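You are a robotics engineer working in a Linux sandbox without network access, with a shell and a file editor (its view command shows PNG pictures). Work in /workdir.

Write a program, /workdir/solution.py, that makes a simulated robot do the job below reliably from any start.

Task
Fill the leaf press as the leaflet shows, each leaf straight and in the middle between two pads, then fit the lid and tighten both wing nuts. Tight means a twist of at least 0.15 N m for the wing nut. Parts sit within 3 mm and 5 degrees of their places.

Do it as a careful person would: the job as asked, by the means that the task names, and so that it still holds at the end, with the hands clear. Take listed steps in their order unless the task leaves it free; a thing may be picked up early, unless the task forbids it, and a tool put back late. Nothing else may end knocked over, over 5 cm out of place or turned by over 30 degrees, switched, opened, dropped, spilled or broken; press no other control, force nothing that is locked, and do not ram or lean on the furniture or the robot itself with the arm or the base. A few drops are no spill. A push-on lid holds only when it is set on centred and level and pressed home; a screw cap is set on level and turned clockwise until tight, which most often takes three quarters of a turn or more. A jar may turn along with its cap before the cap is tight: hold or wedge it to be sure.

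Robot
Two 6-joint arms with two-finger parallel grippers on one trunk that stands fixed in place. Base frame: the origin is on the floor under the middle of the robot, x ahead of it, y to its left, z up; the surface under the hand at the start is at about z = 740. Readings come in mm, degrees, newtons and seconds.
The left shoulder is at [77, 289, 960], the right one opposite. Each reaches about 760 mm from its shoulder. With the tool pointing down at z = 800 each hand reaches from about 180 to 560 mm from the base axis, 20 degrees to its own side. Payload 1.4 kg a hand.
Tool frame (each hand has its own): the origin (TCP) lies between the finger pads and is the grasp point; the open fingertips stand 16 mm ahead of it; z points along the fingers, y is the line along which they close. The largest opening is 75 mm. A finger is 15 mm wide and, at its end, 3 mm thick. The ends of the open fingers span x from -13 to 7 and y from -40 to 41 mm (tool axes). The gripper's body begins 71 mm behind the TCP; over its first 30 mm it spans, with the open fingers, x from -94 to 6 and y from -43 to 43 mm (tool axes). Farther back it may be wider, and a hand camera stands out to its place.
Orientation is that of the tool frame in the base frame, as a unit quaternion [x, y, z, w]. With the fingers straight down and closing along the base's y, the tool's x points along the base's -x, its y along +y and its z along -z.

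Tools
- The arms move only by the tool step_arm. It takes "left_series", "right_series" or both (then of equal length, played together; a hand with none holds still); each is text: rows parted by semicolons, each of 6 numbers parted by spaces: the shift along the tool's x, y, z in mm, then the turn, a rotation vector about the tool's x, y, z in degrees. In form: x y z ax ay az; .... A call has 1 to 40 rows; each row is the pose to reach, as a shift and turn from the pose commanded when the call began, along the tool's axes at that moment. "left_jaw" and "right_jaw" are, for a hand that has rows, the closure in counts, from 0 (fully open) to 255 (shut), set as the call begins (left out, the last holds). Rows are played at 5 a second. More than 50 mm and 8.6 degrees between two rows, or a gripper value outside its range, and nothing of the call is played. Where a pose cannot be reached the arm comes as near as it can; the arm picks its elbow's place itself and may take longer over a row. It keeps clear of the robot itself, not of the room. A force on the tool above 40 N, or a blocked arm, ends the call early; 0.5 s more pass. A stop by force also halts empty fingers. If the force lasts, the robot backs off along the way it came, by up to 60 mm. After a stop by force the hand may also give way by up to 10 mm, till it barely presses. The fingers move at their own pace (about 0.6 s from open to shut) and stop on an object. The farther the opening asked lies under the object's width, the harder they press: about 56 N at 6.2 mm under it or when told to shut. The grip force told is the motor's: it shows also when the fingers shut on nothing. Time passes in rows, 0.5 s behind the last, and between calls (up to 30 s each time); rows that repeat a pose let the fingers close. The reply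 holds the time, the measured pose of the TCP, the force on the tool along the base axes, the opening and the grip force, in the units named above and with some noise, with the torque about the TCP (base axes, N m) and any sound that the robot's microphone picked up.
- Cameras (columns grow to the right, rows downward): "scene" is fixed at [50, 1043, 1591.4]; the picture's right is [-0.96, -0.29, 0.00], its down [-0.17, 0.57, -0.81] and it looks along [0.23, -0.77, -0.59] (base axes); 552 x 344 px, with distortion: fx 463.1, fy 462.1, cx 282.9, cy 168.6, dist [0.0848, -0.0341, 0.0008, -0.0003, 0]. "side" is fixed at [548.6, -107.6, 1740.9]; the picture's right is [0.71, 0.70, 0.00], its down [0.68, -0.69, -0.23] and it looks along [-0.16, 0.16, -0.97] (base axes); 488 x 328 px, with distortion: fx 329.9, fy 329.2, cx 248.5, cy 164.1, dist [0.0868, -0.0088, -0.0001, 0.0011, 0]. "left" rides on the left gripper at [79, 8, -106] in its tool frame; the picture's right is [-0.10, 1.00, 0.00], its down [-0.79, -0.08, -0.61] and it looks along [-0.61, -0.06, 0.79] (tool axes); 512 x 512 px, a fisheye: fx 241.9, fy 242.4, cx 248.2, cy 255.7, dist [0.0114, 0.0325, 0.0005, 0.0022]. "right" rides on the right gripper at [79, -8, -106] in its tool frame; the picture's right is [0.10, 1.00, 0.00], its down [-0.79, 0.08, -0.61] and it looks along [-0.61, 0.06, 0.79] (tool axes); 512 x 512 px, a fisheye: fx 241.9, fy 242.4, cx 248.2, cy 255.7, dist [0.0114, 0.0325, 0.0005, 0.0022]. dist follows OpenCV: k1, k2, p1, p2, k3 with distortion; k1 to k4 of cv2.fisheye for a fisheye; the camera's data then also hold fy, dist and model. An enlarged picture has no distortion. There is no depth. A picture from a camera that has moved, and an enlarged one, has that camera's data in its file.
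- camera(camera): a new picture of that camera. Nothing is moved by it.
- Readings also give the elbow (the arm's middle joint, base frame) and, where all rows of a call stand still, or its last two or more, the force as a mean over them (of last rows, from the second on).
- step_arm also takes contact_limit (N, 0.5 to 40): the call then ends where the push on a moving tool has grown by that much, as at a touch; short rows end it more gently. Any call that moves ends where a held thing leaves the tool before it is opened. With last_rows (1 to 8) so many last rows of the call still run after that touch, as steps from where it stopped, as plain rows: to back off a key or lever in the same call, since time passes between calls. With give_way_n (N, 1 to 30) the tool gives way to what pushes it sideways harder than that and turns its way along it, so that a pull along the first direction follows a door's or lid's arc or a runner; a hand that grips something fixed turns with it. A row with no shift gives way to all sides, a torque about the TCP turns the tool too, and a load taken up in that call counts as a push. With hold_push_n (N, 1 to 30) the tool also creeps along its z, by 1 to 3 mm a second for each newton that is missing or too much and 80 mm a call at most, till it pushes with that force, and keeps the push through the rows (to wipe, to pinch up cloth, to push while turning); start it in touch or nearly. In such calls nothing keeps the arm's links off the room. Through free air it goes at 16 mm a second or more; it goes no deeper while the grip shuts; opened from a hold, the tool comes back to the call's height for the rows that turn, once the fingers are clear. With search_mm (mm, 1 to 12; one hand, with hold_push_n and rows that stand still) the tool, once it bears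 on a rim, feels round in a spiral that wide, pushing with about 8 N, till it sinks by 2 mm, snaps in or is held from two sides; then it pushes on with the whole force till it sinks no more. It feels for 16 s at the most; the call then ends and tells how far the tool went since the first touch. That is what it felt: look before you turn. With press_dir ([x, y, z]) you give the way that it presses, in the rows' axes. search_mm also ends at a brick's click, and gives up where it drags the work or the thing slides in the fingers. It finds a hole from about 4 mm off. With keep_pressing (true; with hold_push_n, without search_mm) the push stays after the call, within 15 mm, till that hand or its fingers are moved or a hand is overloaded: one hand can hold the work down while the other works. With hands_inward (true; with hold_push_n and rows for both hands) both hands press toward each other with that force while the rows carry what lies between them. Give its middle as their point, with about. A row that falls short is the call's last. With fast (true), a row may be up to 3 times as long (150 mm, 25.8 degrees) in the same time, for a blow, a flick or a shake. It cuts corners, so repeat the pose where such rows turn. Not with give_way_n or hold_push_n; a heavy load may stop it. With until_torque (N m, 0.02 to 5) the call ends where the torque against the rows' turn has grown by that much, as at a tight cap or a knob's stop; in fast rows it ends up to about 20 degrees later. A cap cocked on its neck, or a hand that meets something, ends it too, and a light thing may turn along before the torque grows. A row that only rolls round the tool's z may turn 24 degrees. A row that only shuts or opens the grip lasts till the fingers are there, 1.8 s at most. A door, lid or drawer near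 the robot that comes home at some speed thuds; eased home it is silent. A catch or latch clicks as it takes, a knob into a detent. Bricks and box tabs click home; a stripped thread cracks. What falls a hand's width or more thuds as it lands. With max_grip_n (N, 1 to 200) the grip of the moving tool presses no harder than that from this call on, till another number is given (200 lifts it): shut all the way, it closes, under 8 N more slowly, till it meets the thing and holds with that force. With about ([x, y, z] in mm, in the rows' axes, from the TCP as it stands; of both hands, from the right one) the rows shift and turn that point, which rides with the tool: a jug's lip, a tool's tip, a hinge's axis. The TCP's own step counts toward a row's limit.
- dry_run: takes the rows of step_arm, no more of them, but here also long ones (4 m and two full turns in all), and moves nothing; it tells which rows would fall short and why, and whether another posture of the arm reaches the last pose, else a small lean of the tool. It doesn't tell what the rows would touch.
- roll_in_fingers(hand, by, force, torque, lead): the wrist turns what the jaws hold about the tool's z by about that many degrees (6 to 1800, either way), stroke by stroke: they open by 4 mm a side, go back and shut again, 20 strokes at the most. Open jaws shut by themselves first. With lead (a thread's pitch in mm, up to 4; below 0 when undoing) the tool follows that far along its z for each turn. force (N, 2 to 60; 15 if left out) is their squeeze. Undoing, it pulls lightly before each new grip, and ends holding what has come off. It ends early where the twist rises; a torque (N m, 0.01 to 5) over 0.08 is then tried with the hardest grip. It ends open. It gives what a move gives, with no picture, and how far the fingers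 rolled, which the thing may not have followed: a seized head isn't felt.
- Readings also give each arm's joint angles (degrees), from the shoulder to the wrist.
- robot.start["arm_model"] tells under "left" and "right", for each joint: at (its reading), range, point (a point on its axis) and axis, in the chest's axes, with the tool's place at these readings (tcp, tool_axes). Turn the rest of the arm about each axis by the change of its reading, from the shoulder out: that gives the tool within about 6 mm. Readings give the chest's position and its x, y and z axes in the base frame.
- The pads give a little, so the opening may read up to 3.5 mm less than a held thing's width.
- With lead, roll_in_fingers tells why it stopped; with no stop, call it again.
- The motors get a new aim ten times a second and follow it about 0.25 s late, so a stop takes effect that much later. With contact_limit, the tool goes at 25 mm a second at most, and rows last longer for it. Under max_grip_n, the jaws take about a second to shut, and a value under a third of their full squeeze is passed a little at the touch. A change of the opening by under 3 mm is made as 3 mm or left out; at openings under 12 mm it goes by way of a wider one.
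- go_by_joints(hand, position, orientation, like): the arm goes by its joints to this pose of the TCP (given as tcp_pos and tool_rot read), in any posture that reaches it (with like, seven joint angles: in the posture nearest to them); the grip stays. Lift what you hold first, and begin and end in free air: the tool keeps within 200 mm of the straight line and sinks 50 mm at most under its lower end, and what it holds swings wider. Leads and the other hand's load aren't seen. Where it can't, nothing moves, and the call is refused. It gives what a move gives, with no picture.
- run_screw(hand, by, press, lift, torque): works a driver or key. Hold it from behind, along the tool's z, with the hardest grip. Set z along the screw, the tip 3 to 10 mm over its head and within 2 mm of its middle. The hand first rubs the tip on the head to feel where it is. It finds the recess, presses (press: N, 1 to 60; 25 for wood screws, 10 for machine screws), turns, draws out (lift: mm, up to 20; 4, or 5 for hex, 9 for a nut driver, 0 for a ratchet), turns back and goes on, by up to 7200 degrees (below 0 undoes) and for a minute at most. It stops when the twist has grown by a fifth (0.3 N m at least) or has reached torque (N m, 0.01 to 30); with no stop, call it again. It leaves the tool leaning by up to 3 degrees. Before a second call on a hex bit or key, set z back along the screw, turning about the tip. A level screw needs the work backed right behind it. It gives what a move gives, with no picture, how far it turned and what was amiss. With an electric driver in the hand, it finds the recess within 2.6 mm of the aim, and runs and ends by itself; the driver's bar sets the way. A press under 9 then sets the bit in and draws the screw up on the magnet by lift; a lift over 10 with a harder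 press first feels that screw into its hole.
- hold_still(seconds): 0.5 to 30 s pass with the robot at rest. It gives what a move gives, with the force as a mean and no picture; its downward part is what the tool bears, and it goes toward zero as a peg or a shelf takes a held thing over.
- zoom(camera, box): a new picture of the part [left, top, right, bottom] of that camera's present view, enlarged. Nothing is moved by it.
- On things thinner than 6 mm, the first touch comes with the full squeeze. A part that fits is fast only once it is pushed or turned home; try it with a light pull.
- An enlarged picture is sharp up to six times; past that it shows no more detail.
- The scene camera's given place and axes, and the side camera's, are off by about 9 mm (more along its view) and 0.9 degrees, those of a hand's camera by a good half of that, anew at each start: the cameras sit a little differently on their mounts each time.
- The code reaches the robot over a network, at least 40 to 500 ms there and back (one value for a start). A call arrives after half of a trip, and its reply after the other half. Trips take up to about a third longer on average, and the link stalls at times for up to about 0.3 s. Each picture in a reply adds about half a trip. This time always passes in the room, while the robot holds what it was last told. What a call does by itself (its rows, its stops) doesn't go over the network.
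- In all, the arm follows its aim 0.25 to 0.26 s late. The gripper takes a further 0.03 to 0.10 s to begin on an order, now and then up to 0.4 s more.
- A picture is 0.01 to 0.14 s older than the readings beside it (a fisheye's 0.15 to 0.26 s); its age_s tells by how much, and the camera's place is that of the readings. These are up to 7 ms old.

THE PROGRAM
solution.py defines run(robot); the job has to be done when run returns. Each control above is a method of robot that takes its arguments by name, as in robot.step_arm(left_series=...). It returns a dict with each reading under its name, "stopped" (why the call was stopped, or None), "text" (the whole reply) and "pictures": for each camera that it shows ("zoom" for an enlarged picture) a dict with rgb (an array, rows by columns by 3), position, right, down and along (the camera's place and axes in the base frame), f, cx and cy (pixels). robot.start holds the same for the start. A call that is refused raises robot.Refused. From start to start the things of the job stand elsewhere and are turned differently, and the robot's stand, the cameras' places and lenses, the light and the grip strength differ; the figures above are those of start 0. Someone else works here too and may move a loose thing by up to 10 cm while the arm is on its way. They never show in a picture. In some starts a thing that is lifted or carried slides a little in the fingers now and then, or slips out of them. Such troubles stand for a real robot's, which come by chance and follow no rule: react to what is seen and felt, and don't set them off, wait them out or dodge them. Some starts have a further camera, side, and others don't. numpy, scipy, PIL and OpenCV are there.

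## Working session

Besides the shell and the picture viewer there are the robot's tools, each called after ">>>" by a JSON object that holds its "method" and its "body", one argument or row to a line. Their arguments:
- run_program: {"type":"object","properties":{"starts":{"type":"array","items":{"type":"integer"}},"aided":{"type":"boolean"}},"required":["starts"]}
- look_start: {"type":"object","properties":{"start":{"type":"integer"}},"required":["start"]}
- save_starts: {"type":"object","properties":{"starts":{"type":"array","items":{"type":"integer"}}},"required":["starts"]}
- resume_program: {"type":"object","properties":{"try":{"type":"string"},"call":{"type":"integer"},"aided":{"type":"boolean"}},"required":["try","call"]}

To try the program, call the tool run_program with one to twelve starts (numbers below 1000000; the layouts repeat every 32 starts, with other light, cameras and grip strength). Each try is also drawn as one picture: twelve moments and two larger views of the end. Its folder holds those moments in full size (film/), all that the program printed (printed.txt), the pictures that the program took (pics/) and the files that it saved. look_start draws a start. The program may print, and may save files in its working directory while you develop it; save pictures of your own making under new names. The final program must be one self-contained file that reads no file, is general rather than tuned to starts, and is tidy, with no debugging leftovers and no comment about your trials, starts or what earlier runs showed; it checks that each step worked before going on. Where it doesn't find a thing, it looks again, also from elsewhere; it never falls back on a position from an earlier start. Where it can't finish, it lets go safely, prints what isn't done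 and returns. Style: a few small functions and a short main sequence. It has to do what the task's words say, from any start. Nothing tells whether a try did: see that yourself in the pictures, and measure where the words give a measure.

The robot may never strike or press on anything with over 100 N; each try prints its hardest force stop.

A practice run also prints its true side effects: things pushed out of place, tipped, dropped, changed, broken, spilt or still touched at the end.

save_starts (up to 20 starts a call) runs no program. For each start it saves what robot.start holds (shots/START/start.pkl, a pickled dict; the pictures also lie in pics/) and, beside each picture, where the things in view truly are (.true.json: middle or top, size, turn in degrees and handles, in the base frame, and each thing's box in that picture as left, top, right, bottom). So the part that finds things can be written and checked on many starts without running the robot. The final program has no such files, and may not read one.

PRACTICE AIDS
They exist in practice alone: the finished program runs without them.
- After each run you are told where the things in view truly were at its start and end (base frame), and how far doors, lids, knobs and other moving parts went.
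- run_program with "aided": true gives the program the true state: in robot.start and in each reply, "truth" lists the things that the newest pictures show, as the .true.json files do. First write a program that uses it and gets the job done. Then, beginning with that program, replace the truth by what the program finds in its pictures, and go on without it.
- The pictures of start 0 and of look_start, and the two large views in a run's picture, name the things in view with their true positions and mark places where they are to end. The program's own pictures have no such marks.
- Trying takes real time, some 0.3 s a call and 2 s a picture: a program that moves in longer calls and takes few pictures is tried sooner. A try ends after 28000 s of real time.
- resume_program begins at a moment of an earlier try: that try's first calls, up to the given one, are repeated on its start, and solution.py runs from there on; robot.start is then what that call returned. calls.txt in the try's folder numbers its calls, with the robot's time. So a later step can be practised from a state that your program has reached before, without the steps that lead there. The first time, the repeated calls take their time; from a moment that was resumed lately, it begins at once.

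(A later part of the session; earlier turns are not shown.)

```bash
cd /workdir; cat src/d_arm.py src/e_cell.py
```

```text
# ---------------------------------------------------------------- arms

JOINTS = [0, 1, 3, 4, 5, 6]
OPEN = 75.0
DOWN = np.diag([-1.0, 1.0, -1.0, 1.0])
CRUISE = TABLE + 105
PLAY = 0.15
"""Half the backlash of the first joint."""
ERROR_SPREAD = np.r_[1.5, 2, 2, 3, 3, 4, np.tile([1.5, 1, 1, 1, 1, 0.3], 2), 1, 1, 1, 0.05, 1, 1, 1, 0.6, 0.6, 0.3]
"""How large an arm's errors may be: each joint's offset, slope and bend, three sags, backlash, the hand's pose."""
MARGINS = np.array([3.0, 3.0, 14.0, 3.0, 3.0, 3.0])
GIVE = np.array([0.14, 0.33, 0.29, 0.23, 0.2, 0.16])
"""How far each joint trails its command through friction."""


def pointing(yaw=0.0, tilt=0.0, lean=0.0):
    """A hand that points down, tilted about its closing line and leaning across it."""
    return turn(z=yaw) @ turn(x=lean) @ turn(y=-tilt) @ DOWN


def hand_at(x, y, z, yaw=0.0, tilt=0.0):
    return shift(x, y, z) @ pointing(yaw, tilt)


def tips_at(x, y, z, yaw=0.0, tilt=0.0):
    """A hand whose fingertips are over x, y and reach down to z."""
    return hand_at(x, y, z + 5.75 * abs(np.sin(np.radians(tilt))), yaw, tilt) @ shift(z=-TIP)


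class Arm:
    """One arm. All poses that go in and out are true ones, as far as its calibration knows."""

    def __init__(self, robot, side):
        self.robot, self.side, self.sign = robot, side, 1 if side == "left" else -1
        start, model = robot.start, robot.start["arm_model"][side]
        chest = frame(start["chest position"], start["chest axes"])
        self.rest = np.array(model["at"])[JOINTS]
        self.limits = np.array(model["range"])[JOINTS].T
        self.pivots = carry(chest, np.array(model["point"])[JOINTS])
        axes = np.array(model["axis"])[JOINTS] @ chest[:3, :3].T
        self.axes = axes / norm(axes, axis=1)[:, None]
        self.rest_pose = chest @ frame(model["tcp"], model["tool_axes"])
        self.errors = np.zeros(len(ERROR_SPREAD))
        self.holding, self.source, self.slack, self.q = [], None, 0.0, self.rest
        self.note(start)
        self.aim, self.way = self.q, np.zeros(6)
        picture = start["pictures"][side]
        camera = frame(picture["position"], [picture[key] for key in ("right", "down", "along")])
        self.mount = inv(self.chain(self.q)[0]) @ camera

    # ------------------------------------------------------------ kinematics

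    def chain(self, q):
        """The tool's nominal pose at these joint angles, and the joints' pivots and axes."""
        T, pivots, axes = np.eye(4), [], []
        for pivot, axis, angle in zip(self.pivots, self.axes, q - self.rest):
            pivots.append(T[:3, :3] @ pivot + T[:3, 3])
            axes.append(T[:3, :3] @ axis)
            step = turn(*(axis * angle))
            step[:3, 3] = pivot - step[:3, :3] @ pivot
            T = T @ step
        return T @ self.rest_pose, np.array(pivots), np.array(axes)

    def error_terms(self, q, slack):
        """How much each entry of the error vector adds to each joint angle."""
        T, pivots, axes = self.chain(q)
        lever = (np.cross(carry(T, PALM.mean(0)) - pivots, -UP) * axes).sum(1) / 300
        away = np.radians(q - [30, 45, 75, 55, 90, 0])
        sag, play = np.diag(lever)[:, 1:4], np.eye(6)[:, :1] * slack / PLAY
        return np.c_[np.eye(6), np.diag(np.sin(away)), np.diag(1 - np.cos(away)), sag, play]

    def joint_errors(self, q, slack):
        return self.error_terms(q, slack) @ self.errors[:-6] + np.eye(6)[0] * slack

    def true_pose(self, q, slack=0.0):
        return self.chain(q + self.joint_errors(q, slack))[0] @ from_six(self.errors[-6:])

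    def nominal_joints(self, T, q, limits=(-360, 360)):
        """Joint angles near q that bring the nominal tool to T, and how far it then misses."""
        last = np.inf
        for _ in range(25):
            now, pivots, axes = self.chain(q)
            miss = np.r_[T[:3, 3] - now[:3, 3], 3 * now[:3, :3] @ to_six(inv(now) @ T)[3:]]
            if norm(miss) < 0.02 or abs(last - norm(miss)) < 0.05:
                break
            last = norm(miss)
            slope = np.c_[np.radians(np.cross(axes, now[:3, 3] - pivots)), 3 * axes].T
            step = np.linalg.solve(slope.T @ slope + 0.01 * np.eye(6), slope.T @ miss)
            q = np.clip(q + step * min(1, 40 / abs(step).max()), *limits)
        return q, norm(miss)

    def solve(self, T, near=None, room=1.0, slack=0.0):
        """The joint angles that truly reach T with some room to their limits, or None."""
        limits = self.limits + room * np.array([MARGINS, -MARGINS])
        T = T @ inv(from_six(self.errors[-6:]))
        q = self.first_guess(T) if near is None else near
        for _ in range(2):
            errors = self.joint_errors(q, slack)
            q, miss = self.nominal_joints(T, q + errors, limits + errors)
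            q = q - errors
            if miss > 0.5:
                return None
        return q

    def first_guess(self, T):
        """A posture that faces T and has the wrist rolled about right."""
        facing = carry(self.rest_pose, PALM.mean(0))
        swing = wrap(self.bearing(carry(T, PALM.mean(0))) - self.bearing(facing))
        q = np.r_[self.rest[0] + swing * self.axes[0, 2], 45, 80, 45, 90, self.rest[5]]
        now, _, axes = self.chain(q)
        roll = wrap(np.degrees(np.arctan2(T[1, 1], T[0, 1]) - np.arctan2(now[1, 1], now[0, 1])))
        q[5] = wrap(q[5] + roll * np.sign(axes[5, 2]))
        return q

    def bearing(self, point):
        """The direction in which a point lies from the arm's foot."""
        return np.degrees(np.arctan2(*(point[:2] - self.pivots[0, :2])[::-1]))

    def distance(self, point):
        return norm(point[:2] - self.pivots[0, :2])

    # ------------------------------------------------------------ moving

    def note(self, reply, path=()):
        """Takes this arm's readings from a reply."""
        side = self.side
        reading = shift(*reply[side + "_tcp_pos"])
        reading[:3, :3] = Rotation.from_quat(reply[side + "_tool_rot"]).as_matrix()
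        q = self.nominal_joints(reading, np.array(reply[side + "_joint angles"])[JOINTS])[0]
        for step in np.diff([self.q[0], *(posture[0] for posture in path if abs(posture[0] - q[0]) > 0.6), q[0]]):
            self.slack = np.clip(self.slack - step, -PLAY, PLAY)
        self.q, self.reply = q, reply
        self.width = reply[side + "_gripper_width"]
        self.force = np.array(reply[side + "_ft_force"])
        self.moment = np.array(reply[side + "_moment"])

    @property
    def pose(self):
        return self.true_pose(self.q, self.slack)

    def rows(self, postures):
        """Rows for step_arm that lead each joint by as much as it trails."""
        origin, anchor, row, rows = inv(self.chain(self.aim + GIVE * self.way)[0]), self.aim, np.zeros(6), []
        for q in postures:
            moves = abs(q - anchor) > 0.06
            self.way, anchor = np.where(moves, np.sign(q - anchor), self.way), np.where(moves, q, anchor)
            before, row = row, to_six(origin @ self.chain(q + GIVE * self.way)[0])
            if norm(row[3:] - before[3:]) > 180:
                row[3:] *= 1 - 360 / norm(row[3:])
            rows.append(" ".join(f"{x:.2f}" for x in row))
        self.aim = postures[-1]
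        return ";".join(rows)

    def play(self, postures, width=None, **options):
        """Runs through these joint postures, five a second. Returns why it stopped, or None."""
        if width is not None and not self.holding:
            options[self.side + "_jaw"] = int(round(255 * (1 - np.clip(width / OPEN, 0, 1))))
        for first in range(0, len(postures), 40):
            path = postures[first:first + 40]
            self.note(self.robot.step_arm(**{self.side + "_series": self.rows(path)}, **options), path)
            off = to_six(inv(self.chain(self.aim)[0]) @ self.chain(self.q)[0])
            if self.reply["stopped"] or norm(off[:3]) > 25 or norm(off[3:]) > 10:
                self.aim = self.q
                return self.reply["stopped"] or "the arm fell short"
        return None

    def swing(self, start, goal, step=35.0):
        """Postures from one to another, evenly spaced in the joints."""
        probes = [self.chain(start + (goal - start) * share)[0] for share in np.linspace(0, 1, 9)]
        moves = np.array([to_six(inv(a) @ b) for a, b in zip(probes, probes[1:])])
        count = int(8 * max(norm(moves[:, :3], axis=1).max() / step, norm(moves[:, 3:], axis=1).max() / 7.3)) + 1
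        return [start + (goal - start) * (i + 1) / count for i in range(count)]

    def line(self, start, T, step=12.0):
        """Postures along a straight line to T, or None where some of it is out of reach."""
        q, begin = start, self.true_pose(start, self.slack)
        move = to_six(inv(begin) @ T)
        count = int(max(norm(move[:3]) / step, norm(move[3:]) / 7)) + 1
        postures = []
        for i in range(count):
            q = self.solve(between(begin, T, (i + 1) / count), q, room=0.4, slack=self.slack)
            if q is None:
                return None
            postures.append(q)
        return postures

    def slide(self, T, step=12.0, width=None, **options):
        """Moves along a straight line from where the hand is. Returns why it stopped, or None."""
        self.aim = self.q
        postures = self.line(self.q, T, step)
        if postures is None:
            raise Trouble(f"the {self.side} hand cannot reach its aim")
        return self.play(postures + postures[-1:], width, **options)

    def settle(self, T, within=0.8, tries=5):
        """Comes down to T in free air, again and again from the same side, until the hand is there."""
        goal = self.solve(T, self.q, room=0.4, slack=-PLAY)
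        above = None if goal is None else self.solve(shift(z=5) @ T, goal, room=0.1, slack=-PLAY)
        if above is None:
            raise Trouble(f"the {self.side} hand cannot reach its aim")
        run_up = np.r_[-0.45, (np.sign(above - goal) * np.maximum(abs(above - goal), 0.45))[1:]]
        approach = [goal + run_up * share for share in (1, 0.7, 0.45, 0.27, 0.14, 0.05, 0, 0)]
        for attempt in range(tries):
            self.aim = self.q if attempt == 0 else (self.aim + self.q) / 2
            if self.play(self.swing(self.q, approach[0], step=12) + approach):
                raise Trouble(f"the {self.side} arm was stopped: {self.reply['stopped']}")
            if norm(to_six(inv(T) @ self.pose) * [1, 1, 0.6, 0.4, 0.4, 1]) < within:
                break

    def travel(self, T, width=None, height=CRUISE):
        """Goes to T by way of a height at which it clears everything on the table."""
        goal = self.solve(T)
        if goal is None:
            raise Trouble(f"the {self.side} hand cannot reach its aim")
        self.aim = self.q
        rise, drop = self.climb(self.pose, self.q, height), self.climb(T, goal, height)
        stopped = self.play(rise) if rise else None
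        across = self.swing(self.aim, (drop or [goal])[-1])
        stopped = stopped or self.play(across + drop[-2::-1] + [goal, goal], width)
        if stopped:
            raise Trouble(f"the {self.side} arm was stopped on its way: {stopped}")

    def climb(self, T, q, height, step=20.0, room=0.7):
        """Postures that lift the hand from T to a height; at the end of its reach it draws back as it rises."""
        postures = []
        inward = self.pivots[0, :2] - T[:2, 3]
        while T[2, 3] < height - 1:
            rise = min(step, height - T[2, 3])
            for back in (0, 0.25, 0.5, 1):
                raised = shift(*(back * rise * inward / norm(inward)), rise) @ T
                higher = self.solve(raised, q, room)
                if higher is not None:
                    break
            else:
                break
            T, q = raised, higher
            postures.append(q)
        return postures

    def rise(self, height):
        """Lifts the hand by so much, as straight as its reach allows."""
        self.aim = self.q
        postures = self.climb(self.pose, self.q, self.pose[2, 3] + height, step=8.0)
        if postures and self.play(postures):
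            raise Trouble(f"the {self.side} arm was stopped as it rose: {self.reply['stopped']}")

    def over(self, T, height):
        """The pose that the hand has when it has risen from T by so much."""
        q = self.solve(T)
        if q is None:
            raise Trouble(f"the {self.side} hand cannot reach its aim")
        return self.true_pose(([q] + self.climb(T, q, T[2, 3] + height, room=1.05))[-1])

    def reaches(self, *poses):
        q = None
        for T in poses:
            q = self.solve(T, q, room=1.25)
            if q is None:
                return False
        return True

    def grip(self, force):
        """Shuts the fingers and waits until they hold."""
        self.play([self.aim] * (8 if force > 8 else 14), 0, max_grip_n=force)

    def take(self, force, load):
        """Grips a thing, given as points in the tool frame, and notes where it came from."""
        self.grip(force)
        self.holding, self.source = [load], self.pose

    def release(self, width=OPEN):
        self.holding, self.source = [], None
        self.play([self.aim] * 3, width)

    # ------------------------------------------------------------ the hand's camera

    def blockers(self):
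        """What hides the table from a camera: the hand and what it holds."""
        pieces = [finger_solid(self.width, -1), finger_solid(self.width, 1), PALM, *self.holding]
        return [carry(self.pose, piece) for piece in pieces]

    def face(self, point, distance, yaw=0.0, tilt=0.0):
        """Points the open hand at a place from a distance, tilted more than asked where its reach needs that."""
        for share in (1, 0.5, 0):
            for more in range(0, 50 - int(tilt), 8):
                T = hand_at(*point, self.bearing(point) + yaw * share, tilt + more) @ shift(z=-distance)
                if self.reaches(T):
                    return self.travel(T, OPEN)
        raise Trouble(f"the {self.side} hand cannot get near enough to look")

    def look(self):
        picture = self.robot.camera(camera=self.side)["pictures"][self.side]
        return View(picture, self.pose @ self.mount, self.blockers())

    def look_closely(self, points, margin=10.0, blockers=()):
        """An enlarged picture that shows these points."""
        wide = View(self.robot.start["pictures"][self.side], self.pose @ self.mount)
        uv = wide.pixels(points)
        room = margin / wide.mm_per_pixel(points)[:, None]
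        low, high = np.maximum((uv - room).min(0), 30), np.minimum((uv + room).max(0), wide.size - 30)
        middle, half = (low + high) / 2, np.maximum((high - low) / 2, 42)
        corners = np.clip(np.r_[middle - half, middle + half], 0, wide.size.min())
        picture = self.robot.zoom(camera=self.side, box=[int(x) for x in corners])["pictures"]["zoom"]
        return View(picture, self.pose @ self.mount, [*self.blockers(), *blockers])

    def find_fingers(self):
        """Where the fingers show up, against where they should."""
        shape = Shape("finger", loops=[finger_outline(self.width, sign) for sign in (-1, 1)])
        view = View(self.look_closely(carry(self.pose, shape.points), margin=14).lens, self.mount)
        guesses = [shift(x, y) for x in (0, -6, 6) for y in (0, -8, 8)]
        return best_fit(view, shape, guesses, [8, 8, 8, 0.3, 0.3, 0.3], enough=1)

    def measure_load(self, shape, guess, spread=(8, 3, 5, 4, 10, 4)):
        """The pose of the held part in the hand."""
        T = self.pose @ guess
        view = View(self.look_closely(carry(T, shape.points), margin=14).lens, self.pose @ self.mount,
                    self.blockers()[:3])
        guesses = [T @ shift(x) @ turn(y=pitch) for pitch in (0, -8, 8) for x in (0, -7, 7)]
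        found = best_fit(view, shape, guesses, spread, reach=5)
        if found.score < 0.7:
            raise Trouble(f"the {self.side} hand does not hold the part as it should")
        held = inv(self.pose) @ found.pose
        self.holding = [carry(held, shape.points)]
        return held


class Calibration:
    """Works out both arms' errors from all sightings of parts that lie level at a known height."""

    NOISE = np.diag([0.3, 0.3, 0.5, 0.3, 0.25, 0.1]) ** 2

    def __init__(self, arms):
        self.arms, self.marks, self.sightings = arms, [], []

    def new_mark(self, pose):
        self.marks.append(pose)
        return len(self.marks) - 1

    def add(self, arm, mark, found):
        """Takes in one sighting of a mark and returns the level pose that it gives."""
        weight = np.linalg.cholesky(inv(4 * inv(found.firmness + 1e-3 * np.eye(6)) + self.NOISE)).T
        seen = inv(arm.pose) @ found.pose
        self.sightings.append((arm, arm.q, arm.slack, mark, seen, weight))
        for _ in range(3):
            self.improve()
        off = to_six(inv(self.marks[mark]) @ arm.pose @ seen)
        free = [0, 1, 2, 5]
        x, y, z, yaw = np.linalg.lstsq(np.r_[weight[:, free], [[0, 0, 1, 0]]], np.r_[weight @ off, 0], rcond=None)[0]
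        return self.marks[mark] @ level(x, y, z, yaw)

    def improve(self):
        """One step of robust least squares over the errors and the marks' places."""
        count = len(ERROR_SPREAD)
        stiffness = np.r_[np.tile(ERROR_SPREAD ** -2, 2), np.full(3 * len(self.marks), 1e-4)]
        normal = np.diag(stiffness)
        pull = -stiffness * np.r_[self.arms[0].errors, self.arms[1].errors, np.zeros(3 * len(self.marks))]
        for arm, q, slack, mark, seen, weight in self.sightings:
            hand, pivots, axes = arm.chain(q + arm.joint_errors(q, slack))
            part, back = hand @ from_six(arm.errors[-6:]) @ seen, self.marks[mark][:3, :3].T
            pivots, axes = np.r_[pivots, [hand[:3, 3]] * 3], np.r_[axes, hand[:3, :3].T]
            turns = np.r_[back @ np.radians(np.cross(axes, part[:3, 3] - pivots)).T, back @ axes.T]
            shifts = np.r_[back @ hand[:3, :3], np.zeros((3, 3))]
            slope = np.zeros((6, len(pull)))
            first = self.arms.index(arm) * count
            slope[:, first:first + count] = np.c_[turns[:, :6] @ arm.error_terms(q, slack), shifts, turns[:, 6:]]
            slope[[0, 1, 5], 2 * count + 3 * mark + np.arange(3)] = -1
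            slope, misfit = weight @ slope, weight @ to_six(inv(self.marks[mark]) @ part)
            trust = 1 / np.sqrt(1 + misfit @ misfit / 25)
            normal += trust * slope.T @ slope
            pull -= trust * slope.T @ misfit
        step = np.linalg.solve(normal, pull)
        for arm, change in zip(self.arms, step[:2 * count].reshape(2, -1)):
            arm.errors = arm.errors + change
        self.marks = [T @ level(x, y, 0, yaw) for T, (x, y, yaw) in zip(self.marks, step[2 * count:].reshape(-1, 3))]


# ---------------------------------------------------------------- the workplace

LOOKOUTS = [(390, 350), (570, 340), (390, 120), (570, 120), (390, -110), (570, -120), (400, -300)]
"""Places to look at; together their pictures cover what the hands can reach."""
CALIBRATION_VIEWS = [(0, 10), (-80, 0), (40, 25), (80, 0), (-40, 20), (0, 35)]
ROUGHLY = (20, 20, 12, 10, 8, 10)


class Cell:
    """Both arms and what is known of the table and the press."""

    def __init__(self, robot):
        self.arms = self.left, self.right = Arm(robot, "left"), Arm(robot, "right")
        self.calibration, self.chart = Calibration(self.arms), Chart()
        self.press, self.layers, self.leaf_flip, self.nuts = None, [], 0, []
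        self.parked, self.steadying = set(), None

    @property
    def filling(self):
        """How high the next layer will lie over the underside of the press."""
        return BOARD + sum(kind.thickness for kind in self.layers)

    @property
    def stack(self):
        """The height of the top layer that is as large as the press."""
        return self.filling - (LEAF if self.layers and self.layers[-1].is_leaf else 0)

    def other(self, arm):
        return self.right if arm is self.left else self.left

    def park(self, arm):
        if arm not in self.parked:
            self.let_go(arm)
            arm.travel(hand_at(290, arm.sign * 400, 930, arm.sign * 15), OPEN)
            self.parked.add(arm)

    def use(self, arm):
        """Gives the table to one arm."""
        self.park(self.other(arm))
        self.let_go(arm)
        self.parked.discard(arm)
        return arm

    def let_go(self, arm):
        if arm is self.steadying:
            self.steadying = None
            arm.release()
            arm.slide(shift(z=12) @ arm.pose @ shift(z=-45))

    def by_distance(self, point):
        return sorted(self.arms, key=lambda arm: arm.distance(point))

    def nearest_arm(self, point):
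        return self.by_distance(point)[0]

    def lookouts(self, side):
        """Wide pictures from one place after another, beginning on the given side."""
        for x, y in sorted(LOOKOUTS, key=lambda place: round(abs(place[1] - 110 - 230 * side) / 100)):
            arm = self.use(self.nearest_arm(np.array([x, y])))
            arm.face(np.array([x, y, TABLE]), 200)
            view = arm.look()
            if self.press is not None:
                self.chart.update(view, self.press)
            yield arm, view

    def survey(self):
        self.chart = Chart()
        for _ in self.lookouts(side=1):
            pass

    # ------------------------------------------------------------ finding parts

    def sight(self, arm, kind, guess, margin=16):
        """Looks closely at a flat part. Returns its pose, or None if it is not there."""
        view = arm.look_closely(carry(guess, kind.shape.points), margin)
        if kind.is_leaf:
            ways = guess, guess @ shift(8) @ turn(z=180)
            fits = [best_fit(view, kind.shape, nearby(T, 5, 4), ROUGHLY) for T in ways]
            found = max(fits, key=lambda found: found.score - found.roughness)
        else:
            found = best_fit(view, kind.shape, nearby(guess, 8, 4, roll=15), ROUGHLY, reach=8)
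        if found.score < 0.75 or not (kind.is_leaf or found.share("hole") > 0.3):
            return None
        return found.pose if tilt_of(found.pose) > 4.5 else flattened(found.pose)

    def locate(self, kind, hint=None):
        """Finds a loose part of this kind, where it was last or else anywhere; of several it takes the nearest."""
        if hint is not None:
            arm = self.use(self.nearest_arm(hint[:3, 3]))
            arm.face(hint[:3, 3], 130)
            pose = self.sight(arm, kind, hint, margin=30)
            if pose is not None and not self.is_stacked(kind, pose):
                return pose
        for height in (REST - 4, 35):
            for arm, view in self.lookouts(kind.side):
                for guess in sorted(spot_flat(view, kind, height), key=lambda T: T[0, 3]):
                    if height > REST or apart(guess, self.press) > 30:
                        pose = self.sight(arm, kind, guess)
                        if pose is not None and not self.is_stacked(kind, pose):
                            return pose
        raise Trouble(f"no loose {kind.name} is to be seen")

    def is_stacked(self, kind, pose):
        """Whether a pad that is seen at this pose is one that is in the press already."""
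        off = to_six(inv(self.press) @ pose)
        return kind is BLOTTER and norm(off[:2]) < 15 and off[2] < self.stack + 5 and tilt_of(pose) < 5

    # ------------------------------------------------------------ the press

    def sight_press(self, arm, mark=None, margin=14):
        """Measures the press where it is thought to be. Returns the picture, or None if it is not there."""
        shape, guess = press_shape(self.stack), self.press
        blockers = [carry(guess, cylinder(x, 20, FULL, BOLT_TOP + 20)) for x in self.nuts]
        if self.steadying not in (None, arm):
            blockers += self.steadying.blockers()
        view = arm.look_closely(carry(guess, shape.points), margin, blockers)
        found = best_fit(view, shape, nearby(guess, 9, 4), (15, 15, 8, 3, 3, 8), reach=8, enough=0.88)
        if found.score < 0.7 or found.share("post") < 0.5 and not self.nuts:
            return None
        if self.layers:
            found.pose = fit(view, Shape("wood", posts=shape.posts), found.pose, (0.5, 0.5, 0.01, 0.01, 0.01, 0.3), 1.5).pose
        if mark is None:
            mark = self.calibration.new_mark(level(*found.pose[:2, 3], TABLE + FEET, yaw_of(found.pose)))
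        self.press = self.calibration.add(arm, mark, found)
        view.camera = arm.pose @ arm.mount
        return view

    def find_press(self):
        """Searches the table for the press."""
        top = BLOTTER if press_shape(self.stack).material == "pad" else LID
        known = self.press
        for arm, view in self.lookouts(BASE.side):
            for guess in spot_flat(view, top, FEET + self.stack - top.thickness):
                self.press = level(*guess[:2, 3], TABLE + FEET, yaw_of(guess))
                if known is not None and abs(wrap(yaw_of(guess) - yaw_of(known))) > 90:
                    self.press = self.press @ turn(z=180)
                if self.sight_press(arm, margin=22) is not None:
                    return
                self.press = known
        raise Trouble("the press is not to be seen")

    def check_press(self, arm):
        """Measures the press afresh from above; searches for it if it has been moved."""
        for _ in range(3):
            self.use(arm).face(self.press[:3, 3] + self.stack * UP, 95)
            view = self.sight_press(arm)
            if view is not None:
                return view
            self.find_press()
        raise Trouble("the press cannot be measured")

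    # ------------------------------------------------------------ calibration

    def align_camera(self, arm):
        """Finds out how the hand's camera really sits, from where it sees the fingers."""
        fits = []
        for x, y in ((400, 130), (420, 20), (400, 260), (480, 130)):
            self.use(arm).face(np.array([x, arm.sign * y, TABLE]), 150)
            fits.append(arm.find_fingers())
            if len(fits) > 1 and max(found.score for found in fits) > 0.93:
                break
        arm.mount = inv(max(fits, key=lambda found: found.score).pose) @ arm.mount

    def calibrate(self, views):
        """Learns both arms' errors from seeing the press in several postures."""
        mark = self.calibration.new_mark(level(*self.press[:2, 3], TABLE + FEET, yaw_of(self.press)))
        for arm in sorted(self.arms, key=lambda arm: arm in self.parked):
            for yaw, tilt in CALIBRATION_VIEWS[:views]:
                self.use(arm).face(self.press[:3, 3], 115, yaw, tilt)
                if self.sight_press(arm, mark, margin=28) is None:
                    self.find_press()
                    mark = len(self.calibration.marks) - 1


def clears(hand, heights):
    """Whether the hand's body stays off everything on the table."""
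    points = carry(hand, HULL)
    return (points[:, 2] > heights[cells_of(points)]).all()


def flattened(T):
    return level(*T[:3, 3], yaw_of(T))
```

```bash
cd /workdir; cat src/f_layers.py
```

```text
# ---------------------------------------------------------------- carrying flat parts

LOW_CRUISE = 28
"""How far a part is lifted to clear the rests and the nuts."""


def grasps(kind, exact):
    """Ways to hold a flat part by its long edges, in its own frame; exact ones show all of it to the camera."""
    places = (0, -10, 10) if exact else (0, -10, 10, -45, 45, -64, 64)
    if kind.is_leaf:
        places = [STATIONS[np.argmax(BLADES[kind.shape.material])]]
    tilts = (0, 10, 20, -10, -20) if exact else (0, 10, 20, 30, 38, 45, -10, -20)
    for along, tilt in sorted(product(places, tilts), key=lambda way: 2 * abs(way[0]) + abs(way[1])):
        for flip in (0, 180):
            yield tips_at(along, 0, -kind.depth, flip, tilt)


def opening(kind):
    return kind.width + 16


def off_the_table(kind, pose, grasp):
    """The grasp, raised as far as the fingertips need. A leaf that lies flat on something needs them to touch it."""
    bottom = lowest(pose, kind.corners * [1, 1, 0])
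    floor = bottom if bottom < TABLE + 6 else TABLE
    depth = floor + (-1 if kind.is_leaf else 0.7) - lowest(pose @ grasp, fingertips(opening(kind)))
    return shift(z=max(depth, 0)) @ grasp


def plan_move(cell, kind, pose, goals, into_press=False):
    """An arm, a grasp and the first of the goals to which they can bring the part, or None."""
    here = cell.chart.heights(None if kind is BASE else cell.press)
    there = cell.chart.heights() if into_press else here
    lift = shift(z=BOLT_TOP + 12 - cell.filling if into_press else LOW_CRUISE)
    holds = [off_the_table(kind, pose, grasp) for grasp in grasps(kind, into_press)]
    holds = [(arm, grasp) for grasp in holds for arm in cell.by_distance(pose[:3, 3])
             if clears(pose @ grasp, here) and arm.reaches(pose @ grasp, shift(z=12) @ pose @ grasp)]
    for goal in goals if holds else ():
        for arm, grasp in holds:
            if clears(goal @ grasp, there) and arm.reaches(goal @ grasp, lift @ goal @ grasp):
                return arm, grasp, goal
    return None


def pick(cell, arm, kind, pose, grasp):
    """Takes hold of a part that was seen at this pose. Returns its pose in the hand, or None if it has been moved."""
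    cell.use(arm).travel(arm.over(pose @ grasp, 55), opening(kind))
    if kind is BASE:
        seen = None if cell.sight_press(arm) is None else cell.press
    else:
        seen = cell.sight(arm, kind, pose)
    if seen is None or apart(seen, pose) > 25 or abs(wrap(yaw_of(seen) - yaw_of(pose))) > 12:
        return None
    arm.settle(seen @ off_the_table(kind, seen, grasp), within=1.0, tries=3)
    held = inv(arm.pose) @ seen
    arm.take(kind.squeeze, carry(held, kind.shape.points))
    if not kind.width - 7 < arm.width < kind.width + 3:
        raise Trouble(f"the {kind.name} is not between the fingers")
    return held


def set_down(arm, hand, width, lift=LOW_CRUISE):
    """Carries what the hand holds low over the table to this pose of the hand, and lets go."""
    arm.travel(hand, height=hand[2, 3] + lift)
    arm.release(width)
    arm.rise(45)


def rake(cell, kind, pose):
    """Draws a part nearer with the open fingertips behind its far edge. Returns about where it then is."""
    heights = cell.chart.heights(cell.press)
    for arm, behind in product(cell.by_distance(pose[:3, 3]), (14, 9, -12)):
        side = np.sign(pose[:2, 1] @ (pose[:2, 3] - arm.pivots[0, :2]))
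        edge = carry(pose, [0, side * HALF_WIDTH, kind.thickness])
        start = level(*edge, yaw_of(pose) + side * 90)
        depth = min(8, edge[2] - TABLE - 1) if behind > 0 else 2
        way = np.clip(arm.distance(pose[:3, 3]) - 470, 40, 200) + max(behind, 0)
        for tilt in (30, 38, 44, 48):
            hook = start @ tips_at(behind + 4, 0, -depth, 0, tilt)
            end = start @ shift(-way) @ inv(start) @ hook
            if clears(hook, heights) and arm.reaches(shift(z=depth + 4) @ hook, hook, end):
                cell.use(arm).travel(arm.over(shift(z=depth + 4) @ hook, 25), OPEN)
                seen = cell.sight(arm, kind, pose)
                if seen is None or apart(seen, pose) > 4:
                    return seen
                arm.slide(shift(z=depth + 4) @ hook, step=8)
                arm.slide(hook, step=4)
                arm.slide(end, step=6)
                arm.slide(start @ shift(6, 0, 14) @ inv(start) @ end, step=6)
                return start @ shift(max(behind, 0) - way) @ inv(start) @ pose
    raise Trouble(f"the {kind.name} lies out of reach")


def spare_places(cell, kind, pose):
    """Bare places on the table for a loose part, the handiest first."""
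    places = cell.chart.places(HALF_LENGTH, HALF_WIDTH, range(0, 180, 30), cell.press)
    reach = np.min([norm(places[:, :2] - arm.pivots[0, :2], axis=1) for arm in cell.arms], axis=0)
    cramped = np.maximum(110 - norm(places[:, :2] - cell.press[:2, 3], axis=1), 0)
    cost = (2 * np.maximum(abs(reach - 380) - 50, 0) + 0.2 * norm(places[:, :2] - pose[:2, 3], axis=1)
            + 2 * cramped - 3 * np.minimum(places[:, 3], 35))
    return [level(x, y, TABLE, yaw + flip) for x, y, yaw, _ in places[np.argsort(cost)[:40]] for flip in (0, 180)]


def move_aside(cell, kind, pose):
    """Brings a part to where it is in nobody's way and easy to take. Returns about where it then is."""
    plan = None if kind.is_leaf else plan_move(cell, kind, pose, spare_places(cell, kind, pose))
    if plan is None:
        return rake(cell, kind, pose)
    arm, grasp, goal = plan
    held = pick(cell, arm, kind, pose, grasp)
    if held is None:
        return None
    arm.rise(LOW_CRUISE + 10)
    set_down(arm, goal @ inv(arm.measure_load(kind.shape, held)), OPEN, lift=75)
    return goal


def free_the_leaves(cell):
    """Moves the lid aside if it lies on a leaf or too close to one."""
    lid = None
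    for _ in range(4):
        lid = cell.locate(LID, lid)
        arm = cell.use(cell.nearest_arm(lid[:3, 3]))
        arm.face(lid[:3, 3], 130)
        rgb, valid = from_above(arm.look(), REST + LEAF)
        leaves = np.any([colour_mask(colour, rgb) for colour in BLADES], axis=0) & valid
        leaves = cv2.morphologyEx(leaves.astype(np.uint8), cv2.MORPH_OPEN, disc(5)) > 0
        if not (leaves & covered(flattened(lid), HALF_LENGTH + 16, HALF_WIDTH + 16)).any():
            return
        lid = move_aside(cell, LID, lid)
    raise Trouble("the lid cannot be moved off the leaves")


# ---------------------------------------------------------------- filling the press

def places_in_press(cell, kind):
    """Both ways round in which a layer can lie; leaves point the same way if they can."""
    return [cell.press @ turn(z=flip) @ shift(z=cell.filling) for flip in (cell.leaf_flip, 180 - cell.leaf_flip)]


def fetch(cell, kind, hint):
    """Finds a part and lifts it. Returns the arm, the part's pose in the hand and which way round it will lie."""
    for _ in range(7):
        pose = cell.locate(kind, hint)
        plan = plan_move(cell, kind, pose, places_in_press(cell, kind), into_press=True)
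        if plan is None:
            hint = rake_or_move(cell, kind, pose)
            continue
        arm, grasp, goal = plan
        held, hint = pick(cell, arm, kind, pose, grasp), None
        if held is not None:
            arm.rise(LOW_CRUISE)
            return arm, arm.measure_load(kind.shape, held), abs(round(wrap(yaw_of(goal) - yaw_of(cell.press))))
    raise Trouble(f"the {kind.name} cannot be picked up")


def rake_or_move(cell, kind, pose):
    arm = cell.nearest_arm(pose[:3, 3])
    crosswise = abs(wrap(yaw_of(pose) - arm.bearing(pose[:3, 3]), 180)) > 50
    if kind is BLOTTER and crosswise and arm.distance(pose[:3, 3]) > 490:
        return rake(cell, kind, pose)
    return move_aside(cell, kind, pose)


def look_past_load(cell, arm, held, flip):
    """Holds the part beside the press, so that the camera sees the press, and measures that."""
    for _ in range(3):
        above = cell.press @ turn(z=flip) @ shift(z=BOLT_TOP + 10)
        views = [above @ shift(y=side) @ inv(held) for side in (-72, 72)]
        views = [T for T in sorted(views, key=lambda T: abs(arm.distance(T[:3, 3]) - 380)) if arm.reaches(T)]
        if not views:
            break
        arm.travel(views[0])
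        if cell.sight_press(arm) is not None:
            return
        cell.find_press()
        cell.use(arm)
    raise Trouble("the press cannot be measured")


def thread_on(cell, arm, kind, held, flip):
    """Lowers a pad or the lid over both bolts."""
    for _ in range(4):
        look_past_load(cell, arm, held, flip)
        tips = cell.press @ turn(z=flip) @ shift(z=BOLT_TOP)
        arm.slide(tips @ shift(z=10) @ inv(held), step=20)
        held = arm.measure_load(kind.shape, held)
        arm.settle(tips @ shift(z=2.5) @ inv(held), within=0.6)
        arm.slide(tips @ shift(z=-8) @ inv(held), step=2)
        now = arm.measure_load(kind.shape, held)
        if carry(inv(tips) @ arm.pose @ now, [[-BOLT_X, 0, 0], [BOLT_X, 0, 0]])[:, 2].max() < -4.5:
            arm.slide(tips @ shift(z=cell.filling + 1.5 - BOLT_TOP) @ inv(held), step=4)
            return
        arm.rise(25)
        held = arm.measure_load(kind.shape, now)
    raise Trouble(f"the {kind.name} does not go over the bolts")


def lay_leaf(cell, arm, kind, held, flip):
    """Brings a leaf down over the middle of the top pad."""
    look_past_load(cell, arm, held, flip)
    place = cell.press @ turn(z=flip) @ shift(z=cell.filling)
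    arm.slide(place @ shift(z=BOLT_TOP + 10 - cell.filling) @ inv(held), step=20)
    held = arm.measure_load(kind.shape, held)
    hand = place @ inv(held)
    arm.settle(shift(z=max(place[2, 3] + 0.8 - lowest(hand, fingertips(kind.width)), 0.8)) @ hand, within=0.7)


def misplaced(cell, arm, kind, flip):
    """Looks at the layer that was put down last. Returns None if it lies right, or else about where it is."""
    place = cell.press @ turn(z=flip) @ shift(z=cell.filling)
    cell.layers.append(kind)
    view = cell.sight_press(arm) or cell.check_press(arm)
    cell.layers.pop()
    place = cell.press @ turn(z=flip) @ shift(z=cell.filling)
    found = best_fit(view, kind.shape, nearby(place, 5, 4), (8, 8, 2, 2, 2, 8))
    off = to_six(inv(place) @ found.pose)
    if found.score > 0.7 and norm(off[:2]) < 2 and abs(off[2]) < 3.5 and norm(off[3:]) < 3.5:
        return None
    return found.pose


def add_layer(cell, kind):
    """Puts the next layer into the press and checks it."""
    hint = None
    for _ in range(3):
        arm, held, flip = fetch(cell, kind, hint)
        (lay_leaf if kind.is_leaf else thread_on)(cell, arm, kind, held, flip)
        arm.release(opening(kind))
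        arm.rise(70)
        hint = misplaced(cell, arm, kind, flip)
        if hint is None:
            cell.layers.append(kind)
            cell.leaf_flip = flip if kind.is_leaf else cell.leaf_flip
            return
    raise Trouble(f"the {kind.name} does not lie right")


def persist(step, cell, *details, tries=5):
    """Repeats a step, from empty hands, until it works."""
    for _ in range(tries - 1):
        try:
            return step(cell, *details)
        except Trouble as trouble:
            print(f"Trying again, because {trouble}.")
            empty_hands(cell)
    return step(cell, *details)


def empty_hands(cell):
    """Puts back whatever the hands hold and lifts them clear."""
    for arm in cell.arms:
        if arm.source is not None and arm.width > 2:
            cell.use(arm).travel(shift(z=1) @ arm.source)
        if arm not in cell.parked:
            cell.let_go(arm)
            arm.release(min(arm.width + 16, OPEN))
            arm.rise(50)
```

```bash
cd /workdir; cat src/g_nuts.py src/z_main.py dev/trace.py dev/mk.sh
```

```text
# ---------------------------------------------------------------- where the press stands

HUB_GRIP = 2.8
"""How far above a nut's underside the fingertips hold its hub."""


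def bolt_tip(press, arm):
    """The tip of the bolt that is on this arm's side."""
    return carry(press, [np.sign(press[1, 0]) * arm.sign * BOLT_X, 0, BOLT_TOP])


def steadying_hand(press, arm, heights):
    """How this arm can hold its own end of the lid, leaning away from the other end, or None."""
    end = press @ turn(z=90 + 90 * np.sign(press[1, 0]) * arm.sign)
    for tilt in (55, 51, 47):
        hand = end @ tips_at(-BOLT_X + 3, 0, FULL - BOARD + 2.5, 0, tilt)
        if clears(hand, heights) and arm.reaches(hand, shift(z=40) @ hand):
            return hand
    return None


def suits(cell, press):
    """Whether both arms reach the press, and each can turn the nut on its side while the other holds the lid."""
    full = cell.layers == LAYERS
    heights = cell.chart.heights() if full else np.full(AREA.shape[:2], TABLE)
    for arm in cell.arms:
        tip = bolt_tip(press, arm)
        turning = [tips_at(*tip + 14 * UP, arm.bearing(tip) + yaw) for yaw in (100, 45, 0, -45, -90)]
        if abs(press[1, 0]) < 0.6 or not arm.reaches(*turning) or steadying_hand(press, arm, heights) is None:
            return False
    return full or all(arm.distance(press[:3, 3]) < 490 for arm in cell.arms)


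def press_places(cell):
    """Bare places for the press, the best first. It is best across the table and between the arms."""
    places = cell.chart.places(HALF_LENGTH, HALF_WIDTH, range(0, 180, 10))
    ends = BOLT_X * np.c_[np.cos(np.radians(places[:, 2])), np.sin(np.radians(places[:, 2]))]
    bolts, middles = ([norm(places[:, :2] + share * arm.sign * ends - arm.pivots[0, :2], axis=1) for arm in cell.arms]
                      for share in (1, 0))
    common = 0.05 * norm(places[:, :2] - cell.press[:2, 3], axis=1) - 3 * np.minimum(places[:, 3], 30)
    common += np.maximum(np.max(middles, axis=0) - 440, 0) + np.maximum(270 - places[:, 0], 0)
    across = np.maximum(abs(np.array(bolts) - 350) - 70, 0).sum(0) + np.maximum(abs(places[:, 2] - 90) - 15, 0)
    best = [level(x, y, TABLE + FEET, yaw) for x, y, yaw, _ in places[np.argsort(common + across)[:40]]]
    best = [T for T in best if suits(cell, T)][:8]
    if cell.layers != LAYERS:
        best += [level(x, y, TABLE + FEET, yaw) for x, y, yaw, _ in places[np.argsort(common)[:8]]]
    return best


def place_press(cell):
    """Moves the press, if need be, to where both arms can work on it."""
    cell.survey()
    cell.check_press(cell.nearest_arm(cell.press[:3, 3]))
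    if suits(cell, cell.press):
        return
    plan = plan_move(cell, BASE, cell.press, [T @ turn(z=flip) for T in press_places(cell) for flip in (0, 180)])
    if plan is None:
        raise Trouble("there is no room for the press within reach of both hands")
    arm, grasp, goal = plan
    held = pick(cell, arm, BASE, cell.press, grasp)
    if held is None:
        raise Trouble("the press has been moved")
    set_down(arm, shift(z=0.5) @ goal @ inv(held), OPEN)
    cell.press = goal
    cell.check_press(arm)
    if apart(cell.press, goal) > 10:
        raise Trouble("the press is not where it was put")


# ---------------------------------------------------------------- loose nuts

def sight_nut(arm, place, margin=25):
    """Looks closely at a nut that may be at this place on the table. Returns its pose or None."""
    found = fit_nut(arm.look_closely(place + box(20, 20, 0, 20), margin), place)
    return found.pose if found.score > 0.75 else None


def middle_of(nut):
    """The place on the table under a nut."""
    return np.r_[carry(nut, [0, 0, 10])[:2], TABLE]


def locate_nut(cell, hint):
    if hint is not None:
        arm = cell.use(cell.nearest_arm(hint))
        arm.face(hint, 110)
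        nut = sight_nut(arm, hint, margin=35)
        if nut is not None:
            return nut
    for side in (0, 1):
        for arm, view in cell.lookouts(side):
            for place in spot_nuts(view, cell.press):
                nut = sight_nut(arm, place)
                if nut is not None:
                    return nut
    raise Trouble("no loose wing nut is to be seen")


def is_upright(nut):
    return tilt_of(nut) < 20


def nut_hand(nut, heading, tilt):
    """The hand that takes a loose nut, with the lowest corner of its fingertips beside the nut's middle."""
    x, y, _ = carry(nut, [0, 0, 13])
    z = lowest(nut, NUT.points) + (HUB_GRIP if is_upright(nut) else 0.6)
    ahead = 5.75 * np.cos(np.radians(tilt)) * np.clip(tilt / 30, -1, 1)
    return level(x, y, z, heading) @ tips_at(ahead, 0, 0, 0, tilt)


def can_take(arm, hand, heights):
    return clears(hand, heights) and arm.reaches(hand, shift(z=10) @ hand)


def hub_grasp(nut, arms, heights):
    """One of these arms and the heading with which it can take a standing nut from straight above, or None."""
    for arm, flip in product(arms, (0, 180)) if is_upright(nut) else ():
        if can_take(arm, nut_hand(nut, yaw_of(nut) + flip, 0), heights):
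            return arm, yaw_of(nut) + flip
    return None


def uprighting_grasps(nut):
    """Heading and tilt of a hand that holds a lying nut by its wing tips, and the tilt that stands it up."""
    top = np.degrees(np.arctan2(nut[1, 2], nut[0, 2]))
    return [] if is_upright(nut) else [(top + 180, 47, -40), (top + 180, 47, -37), (top, -30, 56), (top, -30, 53)]


def plain_grasps(nut):
    """The same for a hand that only carries a nut."""
    return [(yaw_of(nut) + skew + quarter, tilt, tilt)
            for skew in (0, -22, 22, 45) for tilt in (0, 20, 35, 47) for quarter in (0, 180, 90, 270)]


def plan_restaging(cell, nut, turners):
    """An arm, a grasp and a place for the nut from which it is nearer to being taken by its hub."""
    heights = cell.chart.heights(cell.press)
    places = cell.chart.places(15, 15, [0], cell.press)
    reach = np.min([abs(norm(places[:, :2] - arm.pivots[0, :2], axis=1) - 380) for arm in turners], axis=0)
    places = places[np.argsort(np.maximum(reach, 50) - 3 * np.minimum(places[:, 3], 30))][:400, :2]
    places = places[np.sort(np.unique(places // 40, axis=0, return_index=True)[1])]
    for (heading, tilt, put_tilt), arm in product(uprighting_grasps(nut) + plain_grasps(nut), cell.arms):
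        hand = nut_hand(nut, heading, tilt)
        if not can_take(arm, hand, heights):
            continue
        for place, yaw in product(places, (0, -40, 40, -75, 75, -100, 100)):
            put = hand_at(*place, TABLE, arm.bearing(place) + yaw, put_tilt)
            put = shift(z=TABLE + 0.8 - lowest(put @ inv(hand) @ nut, NUT.points)) @ put
            then = put @ inv(hand) @ nut
            if tilt != put_tilt:
                then = level(*then[:2, 3], TABLE, yaw_of(then))
            if can_take(arm, put, heights) and is_handy(cell, then, turners, heights):
                return arm, (heading, tilt), put
    raise Trouble("a wing nut lies where it cannot be taken")


def is_handy(cell, nut, turners, heights):
    if is_upright(nut):
        return hub_grasp(nut, turners, heights) is not None
    return any(can_take(arm, nut_hand(nut, heading, tilt), heights)
               for (heading, tilt, _), arm in product(uprighting_grasps(nut)[:1], cell.arms))


def grip_nut(cell, arm, nut, heading, tilt, width):
    """Takes a nut that was seen at this pose. Returns its pose in the hand, or None if it has been moved."""
    cell.use(arm).travel(arm.over(nut_hand(nut, heading, tilt), 40), width)
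    seen = sight_nut(arm, middle_of(nut))
    if seen is None or is_upright(seen) != is_upright(nut):
        return None
    turned = wrap(yaw_of(seen) - yaw_of(nut), 180 if is_upright(nut) else 360)
    if norm(middle_of(seen) - middle_of(nut)) > 18 or abs(turned) > 10:
        return None
    arm.settle(nut_hand(seen, heading + turned, tilt), within=0.8, tries=3)
    held = inv(arm.pose) @ seen
    arm.take(30, carry(held, NUT.points))
    arm.rise(30)
    if arm.width < 4:
        raise Trouble("the wing nut is not between the fingers")
    return held


def fetch_nut(cell, turners):
    """Takes a nut upright by its hub with one of these arms. Returns that arm and the nut's pose in its hand."""
    hint = None
    for _ in range(9):
        nut = locate_nut(cell, hint)
        direct, hint = hub_grasp(nut, turners, cell.chart.heights(cell.press)), middle_of(nut)
        if direct is not None:
            arm, heading = direct
            held = grip_nut(cell, arm, nut, heading, 0, width=32)
            if held is not None:
                return arm, arm.measure_load(NUT, held, spread=(3, 1, 3, 4, 8, 4))
        else:
            arm, (heading, tilt), put = plan_restaging(cell, nut, turners)
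            held = grip_nut(cell, arm, nut, heading, tilt, width=54)
            if held is not None:
                arm.travel(arm.over(put, 12))
                arm.settle(put, within=1.2, tries=2)
                arm.release(arm.width + 16)
                arm.rise(40)
                hint = middle_of(put @ held)
    raise Trouble("no wing nut can be taken by its hub")


# ---------------------------------------------------------------- nuts on the bolts

def steady(cell, arm):
    """Holds the press by this arm's end of the lid."""
    if cell.steadying is arm:
        return
    heights = cell.chart.heights()
    for _ in range(3):
        hand = steadying_hand(cell.press, arm, heights)
        if hand is None:
            break
        grasp = inv(cell.press) @ hand
        cell.use(arm).travel(shift(z=40) @ hand, OPEN, height=CRUISE + 20)
        if cell.sight_press(arm) is None:
            cell.find_press()
            continue
        arm.settle(cell.press @ grasp, within=1.0, tries=3)
        arm.grip(35)
        if abs(arm.width - 55) < 4:
            cell.steadying = arm
            cell.parked.discard(cell.other(arm))
            return
        arm.release()
        arm.rise(40)
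    raise Trouble("the press cannot be held")


def turn_about(arm, point, degrees, sink, step=7.0, **options):
    """Turns the hand about the upright line through a point. Returns why it stopped, or None."""
    start, q, postures = arm.pose, arm.q, []
    for share in np.linspace(0, 1, int(abs(degrees) / step) + 2)[1:]:
        q = arm.solve(shift(*point) @ level(0, 0, -sink * share, degrees * share) @ shift(*-point) @ start, q, 0.3)
        if q is None:
            raise Trouble(f"the {arm.side} hand cannot turn the nut")
        postures.append(q)
    arm.aim = arm.q
    return arm.play(postures + postures[-1:], **options)


def start_nut(cell, arm, held):
    """Sets the nut in the hand on this arm's bolt and gives it a first half turn."""
    def hand(height):
        tip = bolt_tip(cell.press, arm)
        yaw = arm.bearing(tip) + 90 + wrap(yaw_of(DOWN @ held), 180) - yaw_of(DOWN @ held) * 0
        flip = 180 * (abs(yaw_of(DOWN @ held)) > 90)
        return level(*tip + height * UP, arm.bearing(tip) + 90 + flip) @ inv(held)

    steady(cell, cell.other(arm))
    arm.travel(hand(16))
    if cell.sight_press(arm) is None:
        raise Trouble("the press cannot be measured")
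    held = arm.measure_load(NUT, held, spread=(3, 1, 3, 4, 8, 4))
    arm.settle(hand(2), within=0.5)
    arm.slide(hand(-3.5), step=1.5)
    turn_about(arm, bolt_tip(cell.press, arm), -180, sink=1.5)
    arm.release(54)


def sight_nut_on_bolt(cell, arm, guess):
    """The nut's pose on this arm's bolt, or None."""
    view = arm.look_closely(carry(guess, NUT.points), margin=12)
    guesses = [guess @ level(0, 0, z, yaw) for z in (0, -4, 4) for yaw in (0, 25, -25, 50, -50, 75, -75)]
    found = best_fit(view, NUT, guesses, (4, 4, 4, 2, 2, 25), reach=4, enough=0.95)
    return flattened(found.pose) if found.score > 0.75 and tilt_of(found.pose) < 6 else None


def stroke(cell, arm, nut, slow):
    """Grips the nut's hub and turns it by up to half a turn. Returns its pose and whether the twist stopped it."""
    bearing = arm.bearing(nut[:3, 3])
    start = wrap(yaw_of(nut) - bearing - 15, 180) + 15
    hand = tips_at(*nut[:3, 3] + HUB_GRIP * UP, bearing + start)
    swing = start - wrap(yaw_of(arm.pose @ DOWN) - bearing)
    if abs(swing) > 5:
        turn_about(arm, nut[:3, 3], swing, sink=arm.pose[2, 3] - hand[2, 3])
    nut = sight_nut_on_bolt(cell, arm, nut)
    if nut is None:
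        raise Trouble("the wing nut is not on its bolt")
    start = wrap(yaw_of(nut) - bearing - 15, 180) + 15
    hand = tips_at(*nut[:3, 3] + HUB_GRIP * UP, bearing + start)
    arm.settle(hand, within=1.0, tries=2)
    arm.grip(45)
    held = inv(arm.pose) @ nut
    stopped = turn_about(arm, nut[:3, 3], -90 - start, sink=(90 + start) / 360, step=4.6 if slow else 7, until_torque=0.3)
    nut = flattened(arm.pose @ held)
    arm.release(54)
    return nut, stopped


def run(robot):
    cell = Cell(robot)
    for arm in cell.arms:
        cell.align_camera(arm)
    cell.find_press()
    cell.calibrate(4)
    persist(place_press, cell)
    cell.calibrate(6)
    persist(free_the_leaves, cell)
    for kind in LAYERS:
        persist(add_layer, cell, kind)
    persist(place_press, cell)
    for arm in cell.arms:
        cell.park(arm)

import pickle,time,sys
np.set_printoptions(suppress=True,linewidth=190,precision=2)
NOW=[0.0,0]
def P(T): return 'None' if T is None else '(%.1f %.1f %.1f y%.1f t%.1f)'%(*T[:3,3],yaw_of(T),tilt_of(T))
def log(*a): print('[%.0f p%d]'%tuple(NOW),*a)
def after(owner,name,report):
    f=owner[name] if isinstance(owner,dict) else getattr(owner,name)
    def g(*a,**k):
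        try: r=f(*a,**k)
        except Trouble as e:
            if not getattr(e,'told',0): log('TROUBLE in',name,':',e); e.told=1
            raise
        s=report(r,*a,**k)
        if s: log(name,s)
        return r
    owner.__setitem__(name,g) if isinstance(owner,dict) else setattr(owner,name,g)
LAST=[None,0,0]
def _bf(r,view,shape,guesses,spread,*a,**k):
    if LAST[0] is None or LAST[1]!=NOW[1] or LAST[2] is not shape or r.score>LAST[0].score: LAST[:]=r,NOW[1],shape
    with open('fits.pkl','ab') as f: pickle.dump(dict(n=NOW[1],lens={k:v for k,v in view.lens.items() if k!='rgb'},camera=view.camera,blind=np.packbits(view.blind),shape=vars(shape),guess=guesses[0],spread=spread,pose=r.pose,matched=r.matched,score=r.score),f)
after(globals(),'best_fit',_bf)
def _note(r,arm,reply,*a):
    NOW[0]=reply['t']
    if reply.get('stopped'): return arm.side+' STOP '+reply['stopped'][:150]
    x=[l for l in reply.get('text','').split('\n') if l.startswith(('sound','heard','microphone','note'))]
    if x: return str(x)
after(Arm,'note',_note)
def _pic(r,*a,**k): NOW[1]+=1
after(Arm,'look',_pic); after(Arm,'look_closely',_pic)
def sc(): f=LAST[0]; return 's%.2f r%.2f post%.2f hole%.2f'%(f.score,f.roughness,f.share('post'),f.share('hole'))
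after(Cell,'sight',lambda r,c,arm,kind,g,*a,**k:f'{arm.side} {kind.name} {P(g)} -> {P(r)} {sc()}')
after(Cell,'sight_press',lambda r,c,arm,*a,**k:f'{arm.side} {"MISSED" if r is None else P(c.press)} raw{P(LAST[0].pose)} {sc()}')
after(Arm,'find_fingers',lambda r,arm:f'{arm.side} {to_six(r.pose)} {r.score:.2f}')
after(Arm,'measure_load',lambda r,arm,shape,g,*a,**k:f'{to_six(inv(g)@r)} w{arm.width} {sc()}')
G=globals()
after(G,'plan_move',lambda r,c,kind,pose,goals,*a,**k:f'{kind.name} {P(pose)} '+('NONE' if r is None else f'{r[0].side} at{r[1][0,3]:.0f} tilt{np.degrees(np.arctan2(r[1][0,2],-r[1][2,2])):.0f} -> {P(r[2])}'))
after(G,'pick',lambda r,c,arm,kind,*a:f'{kind.name} '+('MOVED' if r is None else f'w{arm.width}'))
after(G,'rake',lambda r,c,kind,pose:f'{kind.name} {P(pose)} -> {P(r)}')
after(G,'misplaced',lambda r,c,arm,kind,flip:f'{kind.name} {"OK" if r is None else "BAD"} {to_six(inv(c.press@turn(z=flip)@shift(z=c.filling))@LAST[0].pose)} {sc()}')
for n in ('thread_on','lay_leaf','look_past_load','place_press','fetch','steady','start_nut','fetch_nut','empty_hands'): after(G,n,lambda r,*a,**k:None)
after(G,'sight_nut',lambda r,arm,p,*a,**k:f'{arm.side} {p[:2]} -> {P(r)}')
after(G,'sight_nut_on_bolt',lambda r,c,arm,g:f'{arm.side} {None if r is None else to_six(inv(g)@r)} z{(LAST[0].pose[2,3]-c.press[2,3]):.1f} {sc()}')
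after(G,'grip_nut',lambda r,c,arm,nut,h,t,*a,**k:f'{arm.side} rel{wrap(h-yaw_of(nut)):.0f} tilt{t} '+('MOVED' if r is None else f'w{arm.width}'))
after(G,'plan_restaging',lambda r,*a:f'{r[0].side} {r[1]} put {P(r[2])}')
after(G,'turn_about',lambda r,arm,p,deg,*a,**k:f'{arm.side} {deg:.0f} F{arm.force} M{arm.moment} w{arm.width}' if deg<0 else None)
#!/bin/bash
cd /workdir; cat src/[a-y]_*.py "$@" > solution.py; python3 -m py_compile solution.py && rm -rf __pycache__
```

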